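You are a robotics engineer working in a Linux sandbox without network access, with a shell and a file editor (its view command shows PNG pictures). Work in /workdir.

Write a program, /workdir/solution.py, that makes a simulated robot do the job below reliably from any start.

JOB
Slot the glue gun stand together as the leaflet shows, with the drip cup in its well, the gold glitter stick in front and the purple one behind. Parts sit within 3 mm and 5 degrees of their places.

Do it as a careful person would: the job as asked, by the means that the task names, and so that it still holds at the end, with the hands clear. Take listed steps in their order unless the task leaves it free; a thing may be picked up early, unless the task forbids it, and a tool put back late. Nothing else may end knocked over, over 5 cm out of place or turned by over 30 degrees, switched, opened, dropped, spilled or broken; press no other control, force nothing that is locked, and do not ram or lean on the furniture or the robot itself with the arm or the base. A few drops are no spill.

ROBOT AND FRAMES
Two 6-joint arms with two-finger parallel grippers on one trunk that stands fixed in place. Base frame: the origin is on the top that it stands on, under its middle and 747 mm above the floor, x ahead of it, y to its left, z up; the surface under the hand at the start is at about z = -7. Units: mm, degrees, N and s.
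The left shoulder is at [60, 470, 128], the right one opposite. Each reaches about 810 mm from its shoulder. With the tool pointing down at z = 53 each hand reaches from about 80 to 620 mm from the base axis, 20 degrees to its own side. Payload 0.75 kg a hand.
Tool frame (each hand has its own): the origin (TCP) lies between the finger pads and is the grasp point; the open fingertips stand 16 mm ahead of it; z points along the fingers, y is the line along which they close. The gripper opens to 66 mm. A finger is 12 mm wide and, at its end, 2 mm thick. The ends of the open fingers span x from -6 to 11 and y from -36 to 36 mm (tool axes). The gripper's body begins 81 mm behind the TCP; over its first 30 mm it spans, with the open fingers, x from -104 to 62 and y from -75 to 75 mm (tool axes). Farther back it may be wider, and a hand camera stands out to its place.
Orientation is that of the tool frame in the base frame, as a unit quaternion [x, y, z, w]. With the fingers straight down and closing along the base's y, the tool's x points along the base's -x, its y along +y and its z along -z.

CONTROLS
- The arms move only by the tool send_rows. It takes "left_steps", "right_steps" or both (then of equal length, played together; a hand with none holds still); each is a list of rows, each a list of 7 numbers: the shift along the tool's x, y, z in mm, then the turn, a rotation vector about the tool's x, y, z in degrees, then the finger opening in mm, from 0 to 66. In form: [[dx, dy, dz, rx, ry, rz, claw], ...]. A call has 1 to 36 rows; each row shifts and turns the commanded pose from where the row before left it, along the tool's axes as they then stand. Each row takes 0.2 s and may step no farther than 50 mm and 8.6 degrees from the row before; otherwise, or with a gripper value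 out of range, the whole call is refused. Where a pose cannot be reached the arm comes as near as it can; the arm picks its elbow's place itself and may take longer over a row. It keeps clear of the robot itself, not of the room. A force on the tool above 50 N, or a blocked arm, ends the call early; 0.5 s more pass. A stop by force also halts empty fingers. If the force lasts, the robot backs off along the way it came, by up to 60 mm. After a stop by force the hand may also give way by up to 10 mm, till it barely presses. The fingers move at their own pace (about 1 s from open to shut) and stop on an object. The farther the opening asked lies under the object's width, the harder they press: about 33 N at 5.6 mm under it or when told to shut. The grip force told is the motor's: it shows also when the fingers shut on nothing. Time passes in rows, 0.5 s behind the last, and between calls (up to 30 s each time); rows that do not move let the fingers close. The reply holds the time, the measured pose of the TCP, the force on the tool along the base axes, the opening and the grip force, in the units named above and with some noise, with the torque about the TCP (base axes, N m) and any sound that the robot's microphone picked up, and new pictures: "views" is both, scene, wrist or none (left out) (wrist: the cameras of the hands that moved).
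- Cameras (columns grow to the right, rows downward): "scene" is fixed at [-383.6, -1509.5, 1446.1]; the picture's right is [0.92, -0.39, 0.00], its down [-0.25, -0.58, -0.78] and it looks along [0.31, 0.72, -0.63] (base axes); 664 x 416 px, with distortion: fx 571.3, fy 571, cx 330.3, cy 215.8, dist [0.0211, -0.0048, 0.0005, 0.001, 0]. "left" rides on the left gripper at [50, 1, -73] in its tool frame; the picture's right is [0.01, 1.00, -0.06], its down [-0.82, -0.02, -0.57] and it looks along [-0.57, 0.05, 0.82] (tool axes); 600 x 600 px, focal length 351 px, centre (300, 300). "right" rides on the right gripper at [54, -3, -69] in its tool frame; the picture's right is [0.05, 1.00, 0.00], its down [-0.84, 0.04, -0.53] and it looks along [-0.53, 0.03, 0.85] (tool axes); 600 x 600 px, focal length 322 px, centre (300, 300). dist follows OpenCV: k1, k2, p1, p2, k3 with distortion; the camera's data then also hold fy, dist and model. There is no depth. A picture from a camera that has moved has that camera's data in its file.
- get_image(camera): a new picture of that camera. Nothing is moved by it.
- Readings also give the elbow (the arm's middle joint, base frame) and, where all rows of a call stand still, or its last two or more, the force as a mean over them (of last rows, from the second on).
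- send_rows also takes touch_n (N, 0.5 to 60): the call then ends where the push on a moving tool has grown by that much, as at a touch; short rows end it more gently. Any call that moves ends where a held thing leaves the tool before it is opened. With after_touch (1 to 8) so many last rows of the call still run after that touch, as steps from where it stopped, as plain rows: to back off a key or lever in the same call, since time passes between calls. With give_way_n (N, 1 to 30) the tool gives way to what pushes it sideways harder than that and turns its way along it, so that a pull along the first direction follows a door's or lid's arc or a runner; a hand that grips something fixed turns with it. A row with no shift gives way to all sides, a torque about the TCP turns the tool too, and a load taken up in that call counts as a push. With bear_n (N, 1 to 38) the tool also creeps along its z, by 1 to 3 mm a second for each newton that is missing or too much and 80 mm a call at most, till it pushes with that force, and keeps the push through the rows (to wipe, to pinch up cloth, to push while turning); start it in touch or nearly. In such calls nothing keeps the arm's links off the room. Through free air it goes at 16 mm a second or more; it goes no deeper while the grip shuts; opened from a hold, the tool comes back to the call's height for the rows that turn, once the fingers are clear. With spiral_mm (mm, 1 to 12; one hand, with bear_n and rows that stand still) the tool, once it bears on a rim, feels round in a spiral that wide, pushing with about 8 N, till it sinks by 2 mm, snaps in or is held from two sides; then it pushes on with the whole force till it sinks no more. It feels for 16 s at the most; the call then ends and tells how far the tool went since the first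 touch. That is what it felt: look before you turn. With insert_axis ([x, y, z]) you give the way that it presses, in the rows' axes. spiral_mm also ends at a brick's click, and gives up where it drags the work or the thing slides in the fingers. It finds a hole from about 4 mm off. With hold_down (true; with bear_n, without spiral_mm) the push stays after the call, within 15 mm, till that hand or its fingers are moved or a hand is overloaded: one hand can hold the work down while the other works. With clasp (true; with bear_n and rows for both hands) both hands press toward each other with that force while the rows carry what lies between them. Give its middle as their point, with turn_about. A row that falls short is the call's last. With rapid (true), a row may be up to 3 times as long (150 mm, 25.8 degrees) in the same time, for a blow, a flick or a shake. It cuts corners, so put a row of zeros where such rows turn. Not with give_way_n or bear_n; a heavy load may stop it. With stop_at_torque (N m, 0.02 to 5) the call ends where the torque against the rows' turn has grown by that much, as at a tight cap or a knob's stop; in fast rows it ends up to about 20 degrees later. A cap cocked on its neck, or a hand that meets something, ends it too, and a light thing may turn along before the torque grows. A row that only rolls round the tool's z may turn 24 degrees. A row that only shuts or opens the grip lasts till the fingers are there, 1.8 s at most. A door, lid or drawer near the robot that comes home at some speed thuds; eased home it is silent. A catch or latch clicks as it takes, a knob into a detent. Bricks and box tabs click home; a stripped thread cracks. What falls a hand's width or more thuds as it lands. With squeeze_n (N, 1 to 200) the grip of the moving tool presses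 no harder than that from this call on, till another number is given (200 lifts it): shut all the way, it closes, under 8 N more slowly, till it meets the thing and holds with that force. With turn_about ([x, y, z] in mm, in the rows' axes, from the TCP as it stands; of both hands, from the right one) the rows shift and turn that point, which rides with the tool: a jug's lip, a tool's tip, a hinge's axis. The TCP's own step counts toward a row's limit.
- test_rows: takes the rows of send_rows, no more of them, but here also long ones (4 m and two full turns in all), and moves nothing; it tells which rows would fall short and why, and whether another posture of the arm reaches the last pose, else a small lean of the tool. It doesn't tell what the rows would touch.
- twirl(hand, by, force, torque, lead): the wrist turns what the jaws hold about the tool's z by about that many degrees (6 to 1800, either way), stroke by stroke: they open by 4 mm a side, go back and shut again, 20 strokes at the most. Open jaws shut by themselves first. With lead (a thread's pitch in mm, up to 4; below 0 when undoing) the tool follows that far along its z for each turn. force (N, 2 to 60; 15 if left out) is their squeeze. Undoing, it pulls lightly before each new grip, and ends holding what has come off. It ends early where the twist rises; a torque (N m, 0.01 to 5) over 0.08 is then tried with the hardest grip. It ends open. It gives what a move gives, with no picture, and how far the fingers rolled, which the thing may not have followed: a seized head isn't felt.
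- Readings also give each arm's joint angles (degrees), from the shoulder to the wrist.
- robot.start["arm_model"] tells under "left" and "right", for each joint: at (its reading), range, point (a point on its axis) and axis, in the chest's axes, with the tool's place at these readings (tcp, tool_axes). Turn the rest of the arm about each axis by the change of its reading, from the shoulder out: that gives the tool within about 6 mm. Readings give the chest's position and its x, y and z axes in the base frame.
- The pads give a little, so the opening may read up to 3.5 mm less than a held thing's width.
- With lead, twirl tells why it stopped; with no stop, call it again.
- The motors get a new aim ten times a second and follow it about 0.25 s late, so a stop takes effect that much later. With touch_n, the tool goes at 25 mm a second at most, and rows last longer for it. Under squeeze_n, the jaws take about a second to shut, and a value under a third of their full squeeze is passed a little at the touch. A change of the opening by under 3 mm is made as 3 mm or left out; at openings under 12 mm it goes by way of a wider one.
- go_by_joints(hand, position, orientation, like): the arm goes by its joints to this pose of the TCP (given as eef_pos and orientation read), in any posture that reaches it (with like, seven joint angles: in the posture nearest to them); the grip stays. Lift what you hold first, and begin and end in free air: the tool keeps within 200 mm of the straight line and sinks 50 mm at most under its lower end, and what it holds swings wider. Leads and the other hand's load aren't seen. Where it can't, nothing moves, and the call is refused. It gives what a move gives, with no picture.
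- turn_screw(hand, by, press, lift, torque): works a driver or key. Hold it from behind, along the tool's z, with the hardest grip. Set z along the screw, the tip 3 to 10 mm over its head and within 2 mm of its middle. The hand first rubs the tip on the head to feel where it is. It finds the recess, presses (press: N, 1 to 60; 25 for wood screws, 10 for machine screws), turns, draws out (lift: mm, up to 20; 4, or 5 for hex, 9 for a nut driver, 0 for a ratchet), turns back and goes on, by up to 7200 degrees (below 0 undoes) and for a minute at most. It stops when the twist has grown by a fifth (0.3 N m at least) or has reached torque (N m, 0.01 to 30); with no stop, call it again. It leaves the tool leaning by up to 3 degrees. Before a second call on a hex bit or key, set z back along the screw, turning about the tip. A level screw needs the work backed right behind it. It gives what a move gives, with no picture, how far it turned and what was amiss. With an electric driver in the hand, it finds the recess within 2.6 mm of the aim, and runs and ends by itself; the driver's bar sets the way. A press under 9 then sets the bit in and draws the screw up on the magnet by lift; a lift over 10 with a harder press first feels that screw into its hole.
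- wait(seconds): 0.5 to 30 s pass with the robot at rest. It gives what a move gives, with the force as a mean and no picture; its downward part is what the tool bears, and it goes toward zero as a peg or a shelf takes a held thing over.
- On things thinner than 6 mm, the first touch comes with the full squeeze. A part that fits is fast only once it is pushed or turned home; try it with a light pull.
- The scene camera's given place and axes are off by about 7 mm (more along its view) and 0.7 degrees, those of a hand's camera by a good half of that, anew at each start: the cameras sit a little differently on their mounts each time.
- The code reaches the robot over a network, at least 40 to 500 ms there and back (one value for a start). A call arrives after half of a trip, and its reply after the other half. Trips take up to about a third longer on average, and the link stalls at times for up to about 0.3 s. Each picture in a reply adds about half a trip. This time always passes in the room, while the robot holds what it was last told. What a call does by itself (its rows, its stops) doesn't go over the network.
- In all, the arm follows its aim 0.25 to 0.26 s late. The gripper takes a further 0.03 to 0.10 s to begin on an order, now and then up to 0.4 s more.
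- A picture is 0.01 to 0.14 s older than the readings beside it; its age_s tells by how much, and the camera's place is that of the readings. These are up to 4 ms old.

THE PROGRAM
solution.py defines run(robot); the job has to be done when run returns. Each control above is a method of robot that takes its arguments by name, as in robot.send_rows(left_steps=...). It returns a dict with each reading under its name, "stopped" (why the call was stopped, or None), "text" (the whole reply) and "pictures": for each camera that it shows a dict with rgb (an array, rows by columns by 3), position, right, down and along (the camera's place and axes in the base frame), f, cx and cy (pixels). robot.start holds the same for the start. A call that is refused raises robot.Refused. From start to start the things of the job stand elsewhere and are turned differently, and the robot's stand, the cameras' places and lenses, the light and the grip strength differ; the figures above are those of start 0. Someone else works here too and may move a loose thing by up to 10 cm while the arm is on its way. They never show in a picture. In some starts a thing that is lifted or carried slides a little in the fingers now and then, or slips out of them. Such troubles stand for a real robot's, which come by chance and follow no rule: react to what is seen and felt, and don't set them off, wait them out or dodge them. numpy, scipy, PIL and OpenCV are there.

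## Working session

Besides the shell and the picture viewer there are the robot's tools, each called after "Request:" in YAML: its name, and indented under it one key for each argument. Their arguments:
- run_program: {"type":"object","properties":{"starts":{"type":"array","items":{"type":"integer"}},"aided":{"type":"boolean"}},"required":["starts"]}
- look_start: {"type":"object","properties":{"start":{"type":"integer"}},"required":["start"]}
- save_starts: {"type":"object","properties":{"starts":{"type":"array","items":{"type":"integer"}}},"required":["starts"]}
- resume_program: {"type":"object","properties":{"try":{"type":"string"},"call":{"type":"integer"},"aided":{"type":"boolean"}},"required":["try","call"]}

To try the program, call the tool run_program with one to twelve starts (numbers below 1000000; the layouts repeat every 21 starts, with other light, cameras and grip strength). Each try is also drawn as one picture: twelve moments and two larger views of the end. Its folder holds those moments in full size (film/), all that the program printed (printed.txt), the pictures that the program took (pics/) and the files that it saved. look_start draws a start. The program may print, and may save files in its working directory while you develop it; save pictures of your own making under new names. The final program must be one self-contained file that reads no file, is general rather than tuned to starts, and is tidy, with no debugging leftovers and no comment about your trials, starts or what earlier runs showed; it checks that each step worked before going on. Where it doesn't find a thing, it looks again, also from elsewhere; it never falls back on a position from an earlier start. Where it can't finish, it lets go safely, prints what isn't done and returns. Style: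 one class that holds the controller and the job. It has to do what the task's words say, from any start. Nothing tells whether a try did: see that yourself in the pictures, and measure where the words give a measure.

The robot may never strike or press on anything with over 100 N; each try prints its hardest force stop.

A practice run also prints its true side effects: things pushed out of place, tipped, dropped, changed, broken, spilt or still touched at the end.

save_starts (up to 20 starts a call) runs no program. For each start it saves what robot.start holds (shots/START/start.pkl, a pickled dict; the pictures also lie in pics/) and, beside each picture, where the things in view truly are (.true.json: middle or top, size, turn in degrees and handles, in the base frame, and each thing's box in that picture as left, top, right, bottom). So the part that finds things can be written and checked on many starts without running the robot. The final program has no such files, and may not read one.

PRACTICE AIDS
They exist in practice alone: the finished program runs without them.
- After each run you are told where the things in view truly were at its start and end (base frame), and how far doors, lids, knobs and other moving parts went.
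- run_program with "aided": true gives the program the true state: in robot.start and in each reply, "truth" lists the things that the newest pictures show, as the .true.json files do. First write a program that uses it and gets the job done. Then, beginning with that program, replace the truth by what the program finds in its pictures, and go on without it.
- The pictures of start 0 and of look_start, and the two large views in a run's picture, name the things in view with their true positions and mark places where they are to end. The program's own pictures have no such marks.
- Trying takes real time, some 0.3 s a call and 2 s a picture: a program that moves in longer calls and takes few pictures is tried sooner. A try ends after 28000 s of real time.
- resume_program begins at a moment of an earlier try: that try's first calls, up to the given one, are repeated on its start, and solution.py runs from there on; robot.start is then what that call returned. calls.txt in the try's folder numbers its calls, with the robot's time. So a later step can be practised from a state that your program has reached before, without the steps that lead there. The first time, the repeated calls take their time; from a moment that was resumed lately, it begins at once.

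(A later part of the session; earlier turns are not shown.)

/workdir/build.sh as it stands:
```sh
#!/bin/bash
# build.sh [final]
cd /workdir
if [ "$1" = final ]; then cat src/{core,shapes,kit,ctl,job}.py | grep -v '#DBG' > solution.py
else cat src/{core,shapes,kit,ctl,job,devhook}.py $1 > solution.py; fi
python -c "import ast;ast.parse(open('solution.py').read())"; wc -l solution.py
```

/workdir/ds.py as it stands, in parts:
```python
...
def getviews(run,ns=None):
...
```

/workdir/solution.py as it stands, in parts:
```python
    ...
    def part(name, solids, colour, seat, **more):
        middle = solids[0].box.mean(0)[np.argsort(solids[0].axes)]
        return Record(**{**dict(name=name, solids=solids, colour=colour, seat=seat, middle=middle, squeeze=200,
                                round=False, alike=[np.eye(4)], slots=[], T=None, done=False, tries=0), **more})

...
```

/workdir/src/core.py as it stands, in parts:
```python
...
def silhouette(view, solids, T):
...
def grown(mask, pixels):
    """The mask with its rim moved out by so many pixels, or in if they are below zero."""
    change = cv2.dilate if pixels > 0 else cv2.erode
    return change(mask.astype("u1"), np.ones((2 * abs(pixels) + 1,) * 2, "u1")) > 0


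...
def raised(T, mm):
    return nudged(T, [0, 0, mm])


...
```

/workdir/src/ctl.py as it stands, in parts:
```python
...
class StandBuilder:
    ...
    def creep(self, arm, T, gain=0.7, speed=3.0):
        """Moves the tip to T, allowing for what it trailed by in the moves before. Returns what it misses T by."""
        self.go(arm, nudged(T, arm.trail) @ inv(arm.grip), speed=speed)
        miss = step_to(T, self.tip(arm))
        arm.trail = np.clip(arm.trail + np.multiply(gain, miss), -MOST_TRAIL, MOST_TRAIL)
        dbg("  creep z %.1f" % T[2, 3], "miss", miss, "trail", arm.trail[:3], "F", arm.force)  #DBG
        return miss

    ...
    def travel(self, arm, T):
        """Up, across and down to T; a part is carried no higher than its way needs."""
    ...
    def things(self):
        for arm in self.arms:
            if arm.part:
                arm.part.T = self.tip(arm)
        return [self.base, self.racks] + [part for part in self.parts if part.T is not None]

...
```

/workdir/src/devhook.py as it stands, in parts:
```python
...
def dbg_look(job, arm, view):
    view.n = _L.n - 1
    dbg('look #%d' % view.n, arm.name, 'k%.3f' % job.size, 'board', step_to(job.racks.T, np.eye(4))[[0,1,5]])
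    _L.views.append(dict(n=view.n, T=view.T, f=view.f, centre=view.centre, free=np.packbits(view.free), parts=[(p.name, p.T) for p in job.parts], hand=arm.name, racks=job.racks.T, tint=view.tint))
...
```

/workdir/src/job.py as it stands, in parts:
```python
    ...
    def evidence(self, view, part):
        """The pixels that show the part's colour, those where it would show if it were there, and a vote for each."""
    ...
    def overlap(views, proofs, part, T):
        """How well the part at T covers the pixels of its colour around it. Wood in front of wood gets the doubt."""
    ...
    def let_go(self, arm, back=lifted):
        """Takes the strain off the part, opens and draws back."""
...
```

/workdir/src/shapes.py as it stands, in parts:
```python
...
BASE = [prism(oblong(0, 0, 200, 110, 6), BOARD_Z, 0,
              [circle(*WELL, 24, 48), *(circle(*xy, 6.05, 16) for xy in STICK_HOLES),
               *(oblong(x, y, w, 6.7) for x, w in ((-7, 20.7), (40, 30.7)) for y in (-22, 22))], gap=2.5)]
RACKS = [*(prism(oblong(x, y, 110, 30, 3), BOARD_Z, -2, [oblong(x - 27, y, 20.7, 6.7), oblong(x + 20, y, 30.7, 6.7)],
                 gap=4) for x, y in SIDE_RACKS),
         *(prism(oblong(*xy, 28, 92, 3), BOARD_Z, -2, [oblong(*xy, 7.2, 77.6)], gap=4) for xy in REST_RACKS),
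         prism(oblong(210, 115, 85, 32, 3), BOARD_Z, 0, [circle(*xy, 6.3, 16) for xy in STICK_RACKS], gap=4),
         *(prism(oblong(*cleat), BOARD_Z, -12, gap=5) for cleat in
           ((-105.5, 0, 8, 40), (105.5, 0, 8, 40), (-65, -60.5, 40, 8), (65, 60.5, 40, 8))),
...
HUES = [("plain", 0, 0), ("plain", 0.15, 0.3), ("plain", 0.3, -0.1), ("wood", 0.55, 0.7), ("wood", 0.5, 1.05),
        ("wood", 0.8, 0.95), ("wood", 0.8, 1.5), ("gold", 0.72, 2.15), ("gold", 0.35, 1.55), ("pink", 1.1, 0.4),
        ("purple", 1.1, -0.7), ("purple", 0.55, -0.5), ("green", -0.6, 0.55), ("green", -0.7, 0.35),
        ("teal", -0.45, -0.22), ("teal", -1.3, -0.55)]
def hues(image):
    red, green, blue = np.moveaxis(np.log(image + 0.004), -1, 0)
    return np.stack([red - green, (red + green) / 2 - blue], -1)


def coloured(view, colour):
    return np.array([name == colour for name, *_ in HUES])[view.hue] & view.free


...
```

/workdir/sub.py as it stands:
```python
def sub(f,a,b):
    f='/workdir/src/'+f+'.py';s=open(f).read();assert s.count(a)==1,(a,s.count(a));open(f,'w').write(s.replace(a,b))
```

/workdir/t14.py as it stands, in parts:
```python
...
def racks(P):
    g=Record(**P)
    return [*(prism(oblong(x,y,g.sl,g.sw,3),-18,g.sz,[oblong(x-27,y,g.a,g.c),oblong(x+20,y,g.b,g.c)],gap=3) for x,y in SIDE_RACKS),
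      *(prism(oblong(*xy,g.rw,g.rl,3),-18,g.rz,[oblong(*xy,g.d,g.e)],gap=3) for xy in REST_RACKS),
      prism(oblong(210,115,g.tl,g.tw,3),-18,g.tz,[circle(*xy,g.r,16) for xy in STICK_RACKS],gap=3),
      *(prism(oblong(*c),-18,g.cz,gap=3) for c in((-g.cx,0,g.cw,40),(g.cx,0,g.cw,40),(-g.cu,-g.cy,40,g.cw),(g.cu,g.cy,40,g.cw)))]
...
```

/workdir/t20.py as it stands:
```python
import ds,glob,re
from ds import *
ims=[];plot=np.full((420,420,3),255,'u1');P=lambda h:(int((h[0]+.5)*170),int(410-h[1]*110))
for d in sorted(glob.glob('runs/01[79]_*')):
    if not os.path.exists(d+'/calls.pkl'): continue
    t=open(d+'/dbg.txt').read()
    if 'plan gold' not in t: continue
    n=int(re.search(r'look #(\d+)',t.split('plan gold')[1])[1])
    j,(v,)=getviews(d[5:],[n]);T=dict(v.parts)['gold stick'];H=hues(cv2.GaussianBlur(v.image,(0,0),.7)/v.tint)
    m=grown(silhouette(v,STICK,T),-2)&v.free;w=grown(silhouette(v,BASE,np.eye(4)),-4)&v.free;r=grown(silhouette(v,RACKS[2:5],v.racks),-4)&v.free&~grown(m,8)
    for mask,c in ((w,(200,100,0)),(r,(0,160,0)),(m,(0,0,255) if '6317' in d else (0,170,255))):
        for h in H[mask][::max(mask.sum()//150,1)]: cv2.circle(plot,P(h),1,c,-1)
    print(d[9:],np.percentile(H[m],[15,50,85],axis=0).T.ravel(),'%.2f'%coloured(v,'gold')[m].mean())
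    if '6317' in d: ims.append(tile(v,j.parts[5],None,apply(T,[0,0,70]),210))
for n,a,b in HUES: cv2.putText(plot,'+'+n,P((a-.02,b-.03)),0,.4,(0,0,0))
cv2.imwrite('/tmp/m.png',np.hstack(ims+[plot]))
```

```bash
cd /workdir && timeout 500 python t20.py; cat ds.py; ls runs | tail -20
```

```text
start2111 [0.54 0.68 0.76 1.56 1.77 1.98] 0.56
start2116 [0.7  0.73 0.81 2.02 2.36 2.74] 0.94
start2117 [0.72 0.75 0.85 1.66 1.95 2.17] 0.66
start2119 [0.71 0.82 0.92 1.7  1.9  2.31] 0.71
start4201 [0.41 0.73 0.8  1.79 1.97 2.48] 0.88
start4204 [0.63 0.7  0.78 1.96 2.26 2.63] 0.93
start4206 [0.53 0.62 0.7  1.69 1.84 2.19] 0.79
start4207 [0.64 0.67 0.75 1.94 2.23 2.55] 0.93
start4213 [0.53 0.6  0.71 1.83 2.02 2.38] 0.93
start4218 [0.48 0.54 0.63 1.56 1.67 1.94] 0.79
start2112 [0.53 0.62 0.73 1.88 2.14 2.47] 0.91
start6302 [0.59 0.62 0.7  1.64 1.81 2.07] 0.64
start6314 [0.43 0.77 0.87 1.96 2.16 2.63] 0.95
start6317 [0.68 0.79 0.86 1.48 1.68 1.95] 0.24
# dataset helpers for the dropped-part runs
import os,re,time,pickle,glob,sys
os.environ['DBG']='/tmp/dbg.txt'
import solution as S
from solution import *
import dev
class R:
    def __init__(s,st): s.start=st
NAMES={'stand side':0,'nozzle rest':2,'barrel rest':3,'drip cup':4,'gold glitter stick':5,'purple glitter stick':6}
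def getviews(run,ns=None):
    d=glob.glob('/workdir/runs/'+run)[0];st,calls,vs=pickle.load(open(d+'/calls.pkl','rb'))
    pics=[(p,c.get('truth')) for _,_,c in calls for p in c['pictures'].values()];out=[]
    if ns is None: ns=[int(x) for x in re.findall(r'look #(\d+)',open(d+'/dbg.txt').read().split('SCAN')[1])]
    for v in vs:
        if v['n'] in ns:
            rgb=cv2.imdecode(pics[v['n']][0]['rgb'],1)
            w=Record(**{**v,'rgb':rgb,'image':dev.prep(rgb),'free':np.unpackbits(v['free']).reshape(600,600)>0,'maps':None,'truth':pics[v['n']][1]});out.append(w)
    j=StandBuilder(R(st));j.racks.T=out[-1].racks
    for w in out:
        hue = hues(cv2.GaussianBlur(w.image, (0, 0), 0.7) / w.tint)
        w.hue = np.argmin([(hue[..., 0] - a) ** 2 + (hue[..., 1] - b) ** 2 for _, a, b in HUES], 0)
    return j,out
def truths(views):
    T={}
    for v in views:
        for t in (v.truth['things'] if isinstance(v.truth,dict) else v.truth): T[t['name'],tuple(np.round(np.array(t['centre'])/15))]=t
    T=list(T.values());W,k=dev.truthW(T)
    return [(NAMES[t['name']],apply(inv(W),t['centre'])/k,t.get('tilt')) for t in T if t['name'] in NAMES]
def nearest(views,c,n=3):
    def q(v):
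        pts=c+np.c_[circle(0,0,35,12),np.zeros(12)];return pick(v.free,project(v,pts)).mean()**2/length(v.T[:3,3]-c)
    return sorted(views,key=q)[::-1][:n]
def tile(v,part,T,c,h=75,extra=None):
    im=dev.draw(v,[] if T is None else [Record(solids=part.solids,T=T)],[],1);uv=599-project(v,c)
    r=int(70*v.f/length(v.T[:3,3]-c))
    if extra is not None: im=np.dstack([np.clip(extra[::-1,::-1]*127+128,0,255).astype('u1')]*3)
    return cv2.resize(cv2.getRectSubPix(im,(2*r,2*r),tuple(map(float,uv))),(2*h,2*h),interpolation=cv2.INTER_AREA)
def sheet(ims,cols,f='/tmp/m.png'):
    while len(ims)%cols: ims.append(ims[0]*0)
    cv2.imwrite(f,np.vstack([np.hstack(ims[i:i+cols]) for i in range(0,len(ims),cols)]))
S.dbg_fit=lambda *a:None
016_start13
016_start15
016_start2
016_start9
017_start2111
017_start2112
017_start2114
017_start2116
017_start2117
017_start2119
017_start4201
017_start4204
017_start4206
017_start4207
017_start4213
017_start4218
019_start2112
019_start6302
019_start6314
019_start6317
```

View /tmp/m.png

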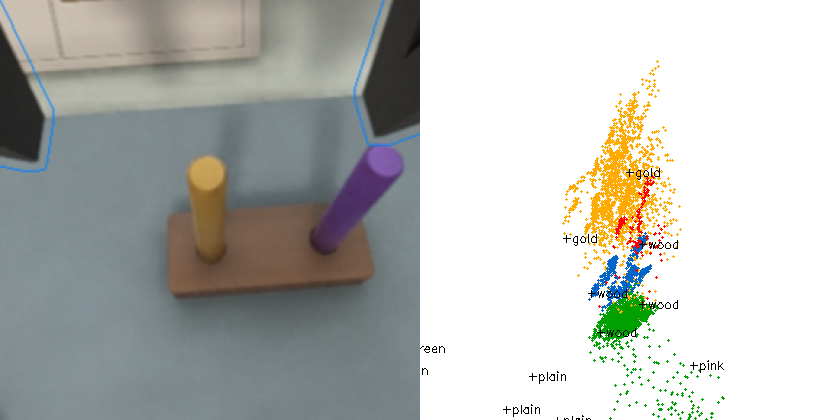

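```bash
cd /workdir && cat > t23.py <<'E'
import ds,glob,re
from ds import *
np.set_printoptions(precision=2,suppress=True,linewidth=200)
for d in sorted(glob.glob('runs/01[5679]_*')):
    if not os.path.exists(d+'/calls.pkl'): continue
    j,vs=getviews(d[5:],range(0,400))
    out=[]
    for hand in ('left','right'):
        G=[];W=[];Sd=[]
        for v in vs:
            if v.hand!=hand: continue
            H=hues(cv2.GaussianBlur(v.image,(0,0),.7)/v.tint);P=dict(v.parts)
            sil={p.name:silhouette(v,p.solids,P[p.name]) for p in j.parts if P[p.name] is not None}
            if 'gold stick' not in sil: continue
            others=np.any([grown(m,3) for n,m in sil.items() if n!='gold stick'],0)
            m=grown(sil['gold stick'],-2)&v.free&~others
            w=grown(silhouette(v,BASE,np.eye(4)),-4)&v.free&~others&~grown(sil['gold stick'],3)
            if m.sum()>300: G.append(np.percentile(H[m][:,1],[20,50]))
            if w.sum()>1500: W.append(np.percentile(H[w][:,1],[50,90]))
        out+= [hand[0],'base',np.percentile(np.array(W)[:,0],[10,50,90]),'p90 %.2f'%np.median(np.array(W)[:,1]),'gold',np.percentile(np.array(G)[:,1],[10,50,90]) if G else None]
    print(d[5:].replace('start',''),*out,flush=True)
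    del vs,j
E
timeout 560 python t23.py
```

```text
015_0 l base [1.12 1.29 1.38] p90 1.43 gold [2.39 2.53 2.67] r base [1.05 1.19 1.26] p90 1.32 gold [1.5  2.24 2.4 ]
015_10 l base [0.91 1.02 1.11] p90 1.19 gold [2.01 2.3  2.36] r base [0.88 1.06 1.14] p90 1.21 gold [2.05 2.25 2.37]
015_2 l base [1.14 1.25 1.29] p90 1.39 gold [2.05 2.22 2.36] r base [1.06 1.32 1.35] p90 1.46 gold [1.65 2.17 2.28]
016_13 l base [1.06 1.21 1.27] p90 1.35 gold [1.85 2.68 2.76] r base [1.03 1.13 1.17] p90 1.25 gold [2.21 2.38 2.43]
016_15 l base [1.1  1.23 1.34] p90 1.35 gold [1.92 2.05 2.16] r base [1.39 1.51 1.58] p90 1.68 gold [1.51 2.23 2.48]
016_2 l base [1.1  1.23 1.29] p90 1.39 gold [1.93 2.15 2.23] r base [1.21 1.29 1.35] p90 1.45 gold [1.86 2.19 2.38]
016_9 l base [1.07 1.21 1.28] p90 1.34 gold [1.91 1.98 2.08] r base [1.28 1.35 1.43] p90 1.52 gold [2.13 2.26 2.38]
017_2111 l base [1.27 1.38 1.47] p90 1.55 gold [2.19 2.23 2.28] r base [1.07 1.2  1.27] p90 1.35 gold [1.73 1.92 2.02]Traceback (most recent call last):
  File "/workdir/t23.py", line 6, in <module>
    j,vs=getviews(d[5:],range(0,400))
         ~~~~~~~~^^^^^^^^^^^^^^^^^^^^
  File "/workdir/ds.py", line 18, in getviews
    j=StandBuilder(R(st));j.racks.T=out[-1].racks
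                                    ~~~^^^^
IndexError: list index out of range
```

```bash
cd /workdir && sed -i "s/01\[5679\]_\*/01[79]_*/; s/    j,vs=getviews(d\[5:\],range(0,400))/    if d.endswith(('017_start2112','2111')): continue\n    j,vs=getviews(d[5:],range(0,400))/" t23.py && timeout 560 python t23.py
```

```text
017_2116 l base [1.18 1.32 1.41] p90 1.50 gold [2.48 2.62 2.67] r base [1.1  1.25 1.33] p90 1.42 gold [2.09 2.52 2.72]
017_2117 l base [0.87 1.03 1.13] p90 1.21 gold [1.77 1.92 1.94] r base [1.13 1.19 1.26] p90 1.34 gold [1.65 2.07 2.19]
017_2119 l base [0.95 1.16 1.21] p90 1.32 gold [1.93 2.02 2.04] r base [1.21 1.26 1.32] p90 1.42 gold [1.86 2.11 2.19]
017_4201 l base [1.12 1.34 1.38] p90 1.49 gold [2.2  2.31 2.43] r base [1.11 1.33 1.41] p90 1.54 gold [1.94 2.4  2.48]
017_4204 l base [1.08 1.25 1.29] p90 1.40 gold [2.02 2.06 2.1 ] r base [1.33 1.42 1.51] p90 1.60 gold [2.14 2.36 2.49]
017_4206 l base [1.29 1.6  1.7 ] p90 1.83 gold [2.45 2.6  2.67] r base [1.21 1.29 1.37] p90 1.47 gold [1.83 2.11 2.19]
017_4207 l base [1.07 1.19 1.3 ] p90 1.29 gold [2.11 2.23 2.28] r base [1.21 1.3  1.4 ] p90 1.45 gold [2.18 2.48 2.53]
017_4213 l base [1.03 1.1  1.21] p90 1.30 gold [1.99 2.04 2.07] r base [1.25 1.3  1.36] p90 1.47 gold [1.85 2.23 2.28]
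017_4218 l base [1.05 1.21 1.27] p90 1.35 gold [1.95 2.07 2.16] r base [0.95 1.05 1.11] p90 1.20 gold [1.59 1.9  1.98]
019_2112 l base [1.14 1.35 1.42] p90 1.54 gold [2.45 2.62 2.7 ] r base [1.02 1.18 1.27] p90 1.35 gold [1.79 2.24 2.47]
019_6302 l base [1.07 1.28 1.37] p90 1.44 gold [1.85 2.   2.09] r base [1.16 1.22 1.29] p90 1.38 gold [1.67 1.94 2.07]
019_6314 l base [1.05 1.33 1.37] p90 1.50 gold [2.09 2.54 2.58] r base [1.25 1.32 1.37] p90 1.49 gold [2.08 2.54 2.73]
019_6317 l base [1.   1.27 1.29] p90 1.41 gold [1.71 1.79 1.83] r base [1.2  1.27 1.31] p90 1.40 gold [1.69 1.81 1.87]
```

```bash
cd /workdir && for d in runs/01[25679]_*; do [ -f $d/dbg.txt ] && grep -B1 'take step' $d/dbg.txt | grep confirm | awk -v d=${d#runs/} '{print d, $0}'; done | sed -E 's/\[[-0-9. e+]*\]//g' | awk '{m=substr($5,2)+0; c=substr($7,2)+0; if (m+c/2<0.9 || $8=="False") print}' | head -60; echo; for d in runs/01[79]_*; do [ -f $d/dbg.txt ] && grep -B1 'RESULT' $d/dbg.txt | grep confirm | awk -v d=${d#runs/} '{print d, $0}'; done | sed -E 's/\[[-0-9. e+]*\]//g' | awk '{m=substr($5,2)+0; c=substr($7,2)+0; if (m+c/2<0.95 && m>0.4) print}' | head -40
```

```text
015_start0     confirm purple stick m0.00 n0 c0.00   False
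015_start10     confirm nozzle rest m0.16 n5 c0.47   False
015_start10     confirm nozzle rest m0.07 n2 c0.63   False
015_start10     confirm nozzle rest m0.38 n71 c0.20   False
015_start10     confirm barrel rest m0.82 n313 c0.05   False
015_start10     confirm barrel rest m0.80 n308 c0.03   False
015_start10     confirm barrel rest m0.81 n305 c0.09   False
015_start10     confirm barrel rest m0.81 n314 c0.05   False
015_start10     confirm barrel rest m0.81 n313 c0.08   False
015_start2     confirm purple stick m0.52 n30 c0.26   False
016_start13     confirm gold stick m0.45 n13 c0.84   False
016_start13     confirm gold stick m0.47 n13 c0.86   False
016_start13     confirm gold stick m0.43 n11 c0.83   False
016_start13     confirm gold stick m0.41 n11 c0.83   False
016_start13     confirm gold stick m0.38 n9 c0.81   False
016_start15     confirm purple stick m0.29 n6 c0.88   False
016_start15     confirm purple stick m0.50 n170 c0.67   True
016_start2     confirm purple stick m0.53 n170 c0.66   True
016_start2     confirm purple stick m0.51 n169 c0.70   True
016_start9     confirm drip cup m0.10 n132 c0.00   False
017_start4207     confirm front side m0.64 n197 c0.08   False
019_start6317     confirm gold stick m0.60 n151 c0.32   False
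019_start6317     confirm gold stick m0.60 n148 c0.31   False
019_start6317     confirm gold stick m0.61 n149 c0.33   False
019_start6317     confirm gold stick m0.63 n140 c0.32   False
019_start6317     confirm gold stick m0.64 n141 c0.31   False
019_start6317     confirm gold stick m0.63 n141 c0.32   False

019_start2112     confirm gold stick m0.50 n379 c0.55   False
```

```bash
cd /workdir && grep -n -B3 -A6 'gold stick m0.50 n379' runs/019_start2112/dbg.txt | cut -c1-170; echo; grep -n -B3 -A8 'front side m0.64 n197' runs/017_start4207/dbg.txt | cut -c1-170; echo; grep -n -B12 -A6 'STOP' runs/019_start2112/dbg.txt | cut -c1-170 | head -60; cat exp/e4.py
```

```text
1074-[449]    confirm gold stick m0.73 n423 c0.88 [ 93.98 -16.46  -0.62] [0.46 0.36 0.  ] True
1075-[449]    confirm gold stick m0.73 n423 c0.88 [ 94.61 -17.26  99.38] [-179.53   -0.      0.57] True
1076-[449]    confirm gold stick m0.73 n424 c0.88 [ 93.99 -16.48  -0.71] [  0.61  -0.45 149.69] True
1077:[449]    confirm gold stick m0.50 n379 c0.55 [ 84.28 -21.03  -9.43] [ 0.27  0.09 -0.  ] False
1078-[449] RESULT gold stick [-0.64  8.74  3.57  0.27  0.09 -0.  ] m0.50
1079-[449]    confirm gold stick m0.73 n422 c0.88 [ 93.99 -16.48  -0.7 ] [  0.61  -0.46 149.69] True
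1080-[449]    confirm purple stick m0.85 n199 c0.78 [233.1  115.59 -13.68] [ 0.2  -0.18  0.15] True
1081-[449] plan gold stick right lean 1 (0, 0, 74) w 11  final 12.96
1082-[450] TEXT stops so far: 1, the hardest at 50 N
1083-[451]    cal base m0.80 n252 [ 0.07 -0.11  0.36  0.02  0.01 -0.05]

184-[62]    cal base m0.91 n381 [ 1.32 -0.27  0.62 -0.04 -0.05 -0.02]
185-[62]    cal racks m0.79 n252 [-0.06 -0.2  -0.3   0.    0.03 -0.03]
186-[62] look #16 left k0.970 board [ 0.09 -0.02  0.02]
187:[62]    confirm front side m0.64 n197 c0.08 [-78.65 -60.1  -26.05] [-103.01   -3.17 -147.54] False
188-[62]    take step [-0.3   6.58  4.56  1.19 -1.33  0.62]
189-[62] SETBACK the front side is not where it was
190-[65]    cal base m0.93 n346 [-0.42  0.34 -0.86 -0.05 -0.05  0.1 ]
191-[65]    cal racks m0.82 n603 [-0.18 -0.08  0.02 -0.1  -0.03  0.05]
192-[65] look #17 left k0.970 board [ 0.08 -0.04  0.03]
193-[66]    cal base m0.92 n384 [-0.36 -0.07  0.1   0.02  0.06 -0.03]
194-[66]    cal racks m0.84 n638 [ 0.13  0.03 -0.   -0.01 -0.   -0.  ]
195-[66] look #18 right k0.970 board [ 0.09 -0.03  0.03]

68-[33]    cal base m0.90 n151 [-0.29 -1.25 -1.14  0.09  0.03 -0.03]
69-[33] look #9 left k0.924 board [-0.05 -0.11  0.02]
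70-[33]    confirm back side m0.19 n444 c0.30 [12.81 26.   32.99] [2.24 1.88 0.49] False
71-[33]    watch step [-2.4  -0.44 -3.8   1.82  1.76  0.21] sd [0.3  0.08 0.51 0.19 0.59 0.13]
72-[33]    confirm back side m0.21 n399 c0.32 [ 8.37 21.59 37.77] [-0.61 -3.46 -2.51] False
73-[33]    watch step [-10.95  -2.54   0.95  -1.04  -3.59  -2.77] sd [0.23 0.11 0.29 0.2  0.49 0.25]
74-[33]    confirm back side m0.40 n399 c0.48 [-7.39 28.28 31.66] [5.42 3.71 2.33] False
75-[33]    watch step [-21.14  -0.46  -5.41   5.     3.59   2.05] sd [0.29 0.05 0.4  0.08 0.73 0.12]
76-[33] SETBACK the back side can't be made out in the hand
77-[38]   creep z -9.7 miss [-11.08 -14.38 -27.38  -3.78   3.03  -0.02] trail [ -8.  -8. -12.] F [-3.8  2.6 34.3]
78-[39] TEXT stops so far: 1, the hardest at 50 N
79-[39] TEXT stopped in row 9 (left hand): the force on the tool passed its limit at 50 N (the readings are from after the stop); the commanded pose is now the measured o
80:[39] STOP left stopped in row 9 (left hand): the force on the tool passed its limit at 50 N (the readings are from after the stop); the commanded pose is now the measu
81-[39] SETBACK the left hand was stopped
82-[40] TEXT stops so far: 1, the hardest at 50 N
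83-[41] TEXT stops so far: 1, the hardest at 50 N
84-[42] TEXT stops so far: 1, the hardest at 50 N
85-[43] TEXT stops so far: 1, the hardest at 50 N
86-[44] TEXT stops so far: 1, the hardest at 50 N

def _drops(self):
    self.survey()
    rng = np.random.default_rng(int(abs(self.robot.start['left_eef_pos'][0] * 977 + self.robot.start['right_eef_pos'][1] * 131)))
    put, dropped = self.put, []
    def clumsy(arm):
        part = arm.part
        if part.name in dropped or part.name == 'front side': return put(arm)
        dropped.append(part.name)
        send = self.send
        def cut(a, path, **k):
            n = int(len(path) * rng.uniform(.2, .8)) + 1
            send(a, path[:n]); raise StopIteration
        entry = raised(arm.plan.seat, part.gates[0])
        self.park(self.other(arm), entry @ inv(arm.grip))
        self.send = cut
        try: self.travel(arm, raised(entry, 32) @ inv(arm.grip))
        except StopIteration: pass
        finally: self.send = send
        dbg('DROP', part.name, self.tip(arm)[:3, 3])
        self.set_claw(arm, arm.plan.hold.width * self.size + 6); self.set_claw(arm, 0)
        raise Setback('dropped')
    self.put = clumsy
    for part in self.parts:
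        if 'rest' in part.name and not (self.parts[0].done and self.parts[1].done): continue
        self.attempt(self.fit_in, part)
StandBuilder.build = _drops
```

```bash
cd /workdir && cat > e_.py <<'E'
from sub import sub
sub('job','''        self.travel(arm, raised(T, 30))
        self.creep(arm, raised(T, 10) @ arm.grip, 1, 6)
        self.creep(arm, raised(T, -1) @ arm.grip, 0)
        self.let_go(arm)
''','''        self.travel(arm, raised(T, 70))
        self.creep(arm, raised(T, 55) @ arm.grip, 1, 6)
        for height in range(49, -6, -6):  # by feel, as the part may have shifted in the hand
            if self.creep(arm, raised(T, height) @ arm.grip, 0)[2] < -3:
                break
        self.let_go(arm)
''')
sub('job','''            if not (seen.match > 0.5 or seen.count < 50 if giver else seen.good):
                raise''','''            outlined = seen.match > 0.5 or seen.count < 50 if giver else seen.match > 0.55 and seen.cover > 0.25
            if not (seen.good or outlined):
                raise''')
sub('ctl','''        board = silhouette(view, RACKS[-1:], self.racks.T) & view.free
        for thing in self.things():
            board &= ~silhouette(view, [solid for solid in thing.solids if solid is not RACKS[-1]], thing.T)
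        if board.sum() > 15000 or arm.view is None:
            tint = np.median(view.image[board if board.any() else view.free], 0)
            view.tint = tint / tint.mean()
        else:
            view.tint = arm.view.tint
        hue = hues(cv2.GaussianBlur(view.image, (0, 0), 0.7) / view.tint)
        view.hue = np.argmin([(hue[..., 0] - a) ** 2 + (hue[..., 1] - b) ** 2 for _, a, b in HUES], 0).astype("u1")
        arm.view = view
        dbg_look(self, arm, view)  #DBG
        return view
''','''        self.name_colours(view, arm.view)
        arm.view = view
        dbg_look(self, arm, view)  #DBG
        return view

    def name_colours(self, view, before):
        """Sorts the pixels by hue. The board tells the camera's cast; wood much yellower than the base is gold."""
        board = silhouette(view, RACKS[-1:], self.racks.T) & view.free
        for thing in self.things():
            board &= ~silhouette(view, [solid for solid in thing.solids if solid is not RACKS[-1]], thing.T)
        tint = np.median(view.image[board if board.any() else view.free], 0)
        view.tint = before.tint if before and board.sum() < 15000 else tint / tint.mean()
        hue = hues(cv2.GaussianBlur(view.image, (0, 0), 0.7) / view.tint)
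        view.hue = np.argmin([(hue[..., 0] - a) ** 2 + (hue[..., 1] - b) ** 2 for _, a, b in HUES], 0).astype("u1")
        wood = coloured(view, "wood")
        base = hue[wood & silhouette(view, BASE, np.eye(4)), 1]
        view.yellow = max(np.median(base), 1.2) if len(base) > 1500 else before.yellow if before else np.inf
        view.hue[wood & (hue[..., 1] > view.yellow + 0.3)] = [name for name, *_ in HUES].index("gold")
''')
E
python e_.py && ./build.sh && cat > t24.py <<'E'
import ds,glob,re
from ds import *
np.set_printoptions(precision=2,suppress=True,linewidth=200)
for d in sorted(glob.glob('runs/01[79]_*')):
    if not os.path.exists(d+'/calls.pkl') or d.endswith('017_start2112'): continue
    j,vs=getviews(d[5:],range(0,400));last={};out={k:[] for k in ('g0','g1','s0','s1')}
    for v in vs:
        for p,(n,T) in zip(j.parts,v.parts): p.T=T
        j.racks.T=v.racks
        for k in (0,1):
            if k: j.name_colours(v,last.get(v.hand));last[v.hand]=v
            for key,p in (('g',j.parts[5]),('s',j.parts[0])):
                if p.T is not None and (silhouette(v,p.solids,p.T)&v.free).sum()>1000 and v.n%2==0:
                    out[key+str(k)].append(j.overlap([v],[j.evidence(v,p)],p,p.T))
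    print(d[5:].replace('start',''),*[(k,np.percentile(x,[10,50]).round(2).tolist()) for k,x in out.items()],flush=True)
    del vs,j
E
timeout 570 python t24.py
```

```text
1473 solution.py
017_2111 ('g0', [0.59, 0.67]) ('g1', [0.66, 0.74]) ('s0', [0.71, 0.85]) ('s1', [0.71, 0.85])
017_2116 ('g0', [0.73, 0.87]) ('g1', [0.76, 0.88]) ('s0', [0.73, 0.87]) ('s1', [0.73, 0.87])
017_2117 ('g0', [0.66, 0.7]) ('g1', [0.75, 0.78]) ('s0', [0.7, 0.86]) ('s1', [0.7, 0.86])
017_2119 ('g0', [0.62, 0.69]) ('g1', [0.71, 0.76]) ('s0', [0.73, 0.83]) ('s1', [0.73, 0.83])
017_4201 ('g0', [0.76, 0.78]) ('g1', [0.78, 0.83]) ('s0', [0.75, 0.84]) ('s1', [0.74, 0.84])
017_4204 ('g0', [0.75, 0.78]) ('g1', [0.76, 0.79]) ('s0', [0.73, 0.85]) ('s1', [0.73, 0.85])
017_4206 ('g0', [0.67, 0.74]) ('g1', [0.69, 0.77]) ('s0', [0.73, 0.86]) ('s1', [0.73, 0.86])
017_4207 ('g0', [0.72, 0.79]) ('g1', [0.75, 0.83]) ('s0', [0.74, 0.87]) ('s1', [0.73, 0.83])
017_4213 ('g0', [0.63, 0.71]) ('g1', [0.71, 0.75]) ('s0', [0.73, 0.88]) ('s1', [0.73, 0.88])
017_4218 ('g0', [0.64, 0.71]) ('g1', [0.65, 0.72]) ('s0', [0.73, 0.84]) ('s1', [0.73, 0.84])
019_2112 ('g0', [0.7, 0.88]) ('g1', [0.69, 0.85]) ('s0', [0.67, 0.79]) ('s1', [0.67, 0.78])
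019_6302 ('g0', [0.56, 0.72]) ('g1', [0.62, 0.75]) ('s0', [0.66, 0.86]) ('s1', [0.66, 0.86])
019_6314 ('g0', [0.64, 0.82]) ('g1', [0.64, 0.85]) ('s0', [0.7, 0.74]) ('s1', [0.53, 0.73])
019_6317 ('g0', [0.3, 0.47]) ('g1', [0.64, 0.71]) ('s0', [0.68, 0.73]) ('s1', [0.68, 0.73])
```

```bash
cd /workdir && cat > e_.py <<'E'
from sub import sub
sub('ctl','''        view.hue = np.argmin([(hue[..., 0] - a) ** 2 + (hue[..., 1] - b) ** 2 for _, a, b in HUES], 0).astype("u1")
        wood = coloured(view, "wood")
        base = hue[wood & silhouette(view, BASE, np.eye(4)), 1]
        view.yellow = max(np.median(base), 1.2) if len(base) > 1500 else before.yellow if before else np.inf
        view.hue[wood & (hue[..., 1] > view.yellow + 0.3)] = [name for name, *_ in HUES].index("gold")
''','''        nearest = np.argmin([np.min([(hue[..., 0] - a) ** 2 + (hue[..., 1] - b) ** 2 for a, b in samples], 0)
                             for samples in HUES.values()], 0)
        view.colours = {colour: (nearest == i) & view.free for i, colour in enumerate(HUES)}
        base = hue[view.colours["wood"] & silhouette(view, BASE, np.eye(4)), 1]
        view.yellow = max(np.median(base), 1.2) if len(base) > 1500 else before.yellow if before else np.inf
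        view.colours["gold"] |= view.colours["wood"] & (hue[..., 1] > view.yellow + 0.3)
''')
sub('ctl','wood much yellower than the base is gold.','what is yellower than the base may be gold.')
sub('shapes','''HUES = [("plain", 0, 0), ("plain", 0.15, 0.3), ("plain", 0.3, -0.1), ("wood", 0.55, 0.7), ("wood", 0.5, 1.05),
        ("wood", 0.8, 0.95), ("wood", 0.8, 1.5), ("gold", 0.72, 2.15), ("gold", 0.35, 1.55), ("pink", 1.1, 0.4),
        ("purple", 1.1, -0.7), ("purple", 0.55, -0.5), ("green", -0.6, 0.55), ("green", -0.7, 0.35),
        ("teal", -0.45, -0.22), ("teal", -1.3, -0.55)]
''','''HUES = {"plain": [(0, 0), (0.15, 0.3), (0.3, -0.1)],
        "wood": [(0.55, 0.7), (0.5, 1.05), (0.8, 0.95), (0.8, 1.5)],
        "gold": [(0.72, 2.15), (0.35, 1.55)],
        "pink": [(1.1, 0.4)],
        "purple": [(1.1, -0.7), (0.55, -0.5)],
        "green": [(-0.6, 0.55), (-0.7, 0.35)],
        "teal": [(-0.45, -0.22), (-1.3, -0.55)]}
''')
sub('shapes','''def coloured(view, colour):
    return np.array([name == colour for name, *_ in HUES])[view.hue] & view.free


''','')
sub('job','coloured(view, part.colour), view.free.copy()','view.colours[part.colour], view.free.copy()')
E
python e_.py && ./build.sh && grep -n 'coloured\|\.hue\b' solution.py; awk 'length>120 && !/#DBG/' src/{core,shapes,kit,ctl,job}.py
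python - <<'E'
s=open('/workdir/ds.py').read()
a=s.index("    for w in out:\n        hue");b=s.index("    return j,out")
s=s[:a]+'''    last={}
    for w in out:
        for p,(n,T) in zip(j.parts,w.parts): p.T=T
        j.name_colours(w,last.get(w.hand) or Record(tint=w.tint,yellow=1.3));last[w.hand]=w
    for p in j.parts: p.T=None
'''+s[b:]
open('/workdir/ds.py','w').write(s)
E
cat replay.py; timeout 400 python replay.py 017_start4218 2>&1 | tail -3; grep -c . /tmp/dbg.txt; grep 'RESULT\|SETBACK' /tmp/dbg.txt | head -20
```

```text
1473 solution.py
# replay.py RUN : re-executes the current solution against the recorded replies (as far as calls are of the same kind)
import sys,pickle,glob,os,numpy as np,cv2
os.environ['DBG']='/tmp/dbg.txt';os.environ['DUMP']='/tmp/calls.pkl'
class End(BaseException): pass
class Replay:
    class Refused(Exception): pass
    def __init__(s,run,upto=10**9):
        d=glob.glob('/workdir/runs/%s'%run)[0]
        s.start,s.calls,_=pickle.load(open(d+'/calls.pkl','rb'));s.i=0;s.upto=upto
    def __getattr__(s,name):
        def call(**k):
            if s.i>=min(len(s.calls),s.upto) or s.calls[s.i][0]!=name: raise End(s.i)
            r=dict(s.calls[s.i][2]);s.i+=1
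            r['pictures']={h:{**p,'rgb':cv2.imdecode(p['rgb'],1)} for h,p in r['pictures'].items()}
            return r
        return call
def replay(run,upto=10**9):
    import solution as S
    job=S.StandBuilder(S._Spy(Replay(run,upto)))
    try: job.build()
    except End as e: print('replayed to',e)
    return S,job
if __name__=='__main__': replay(sys.argv[1],int(sys.argv[2]) if len(sys.argv)>2 else 10**9)
replayed to 2
417
```

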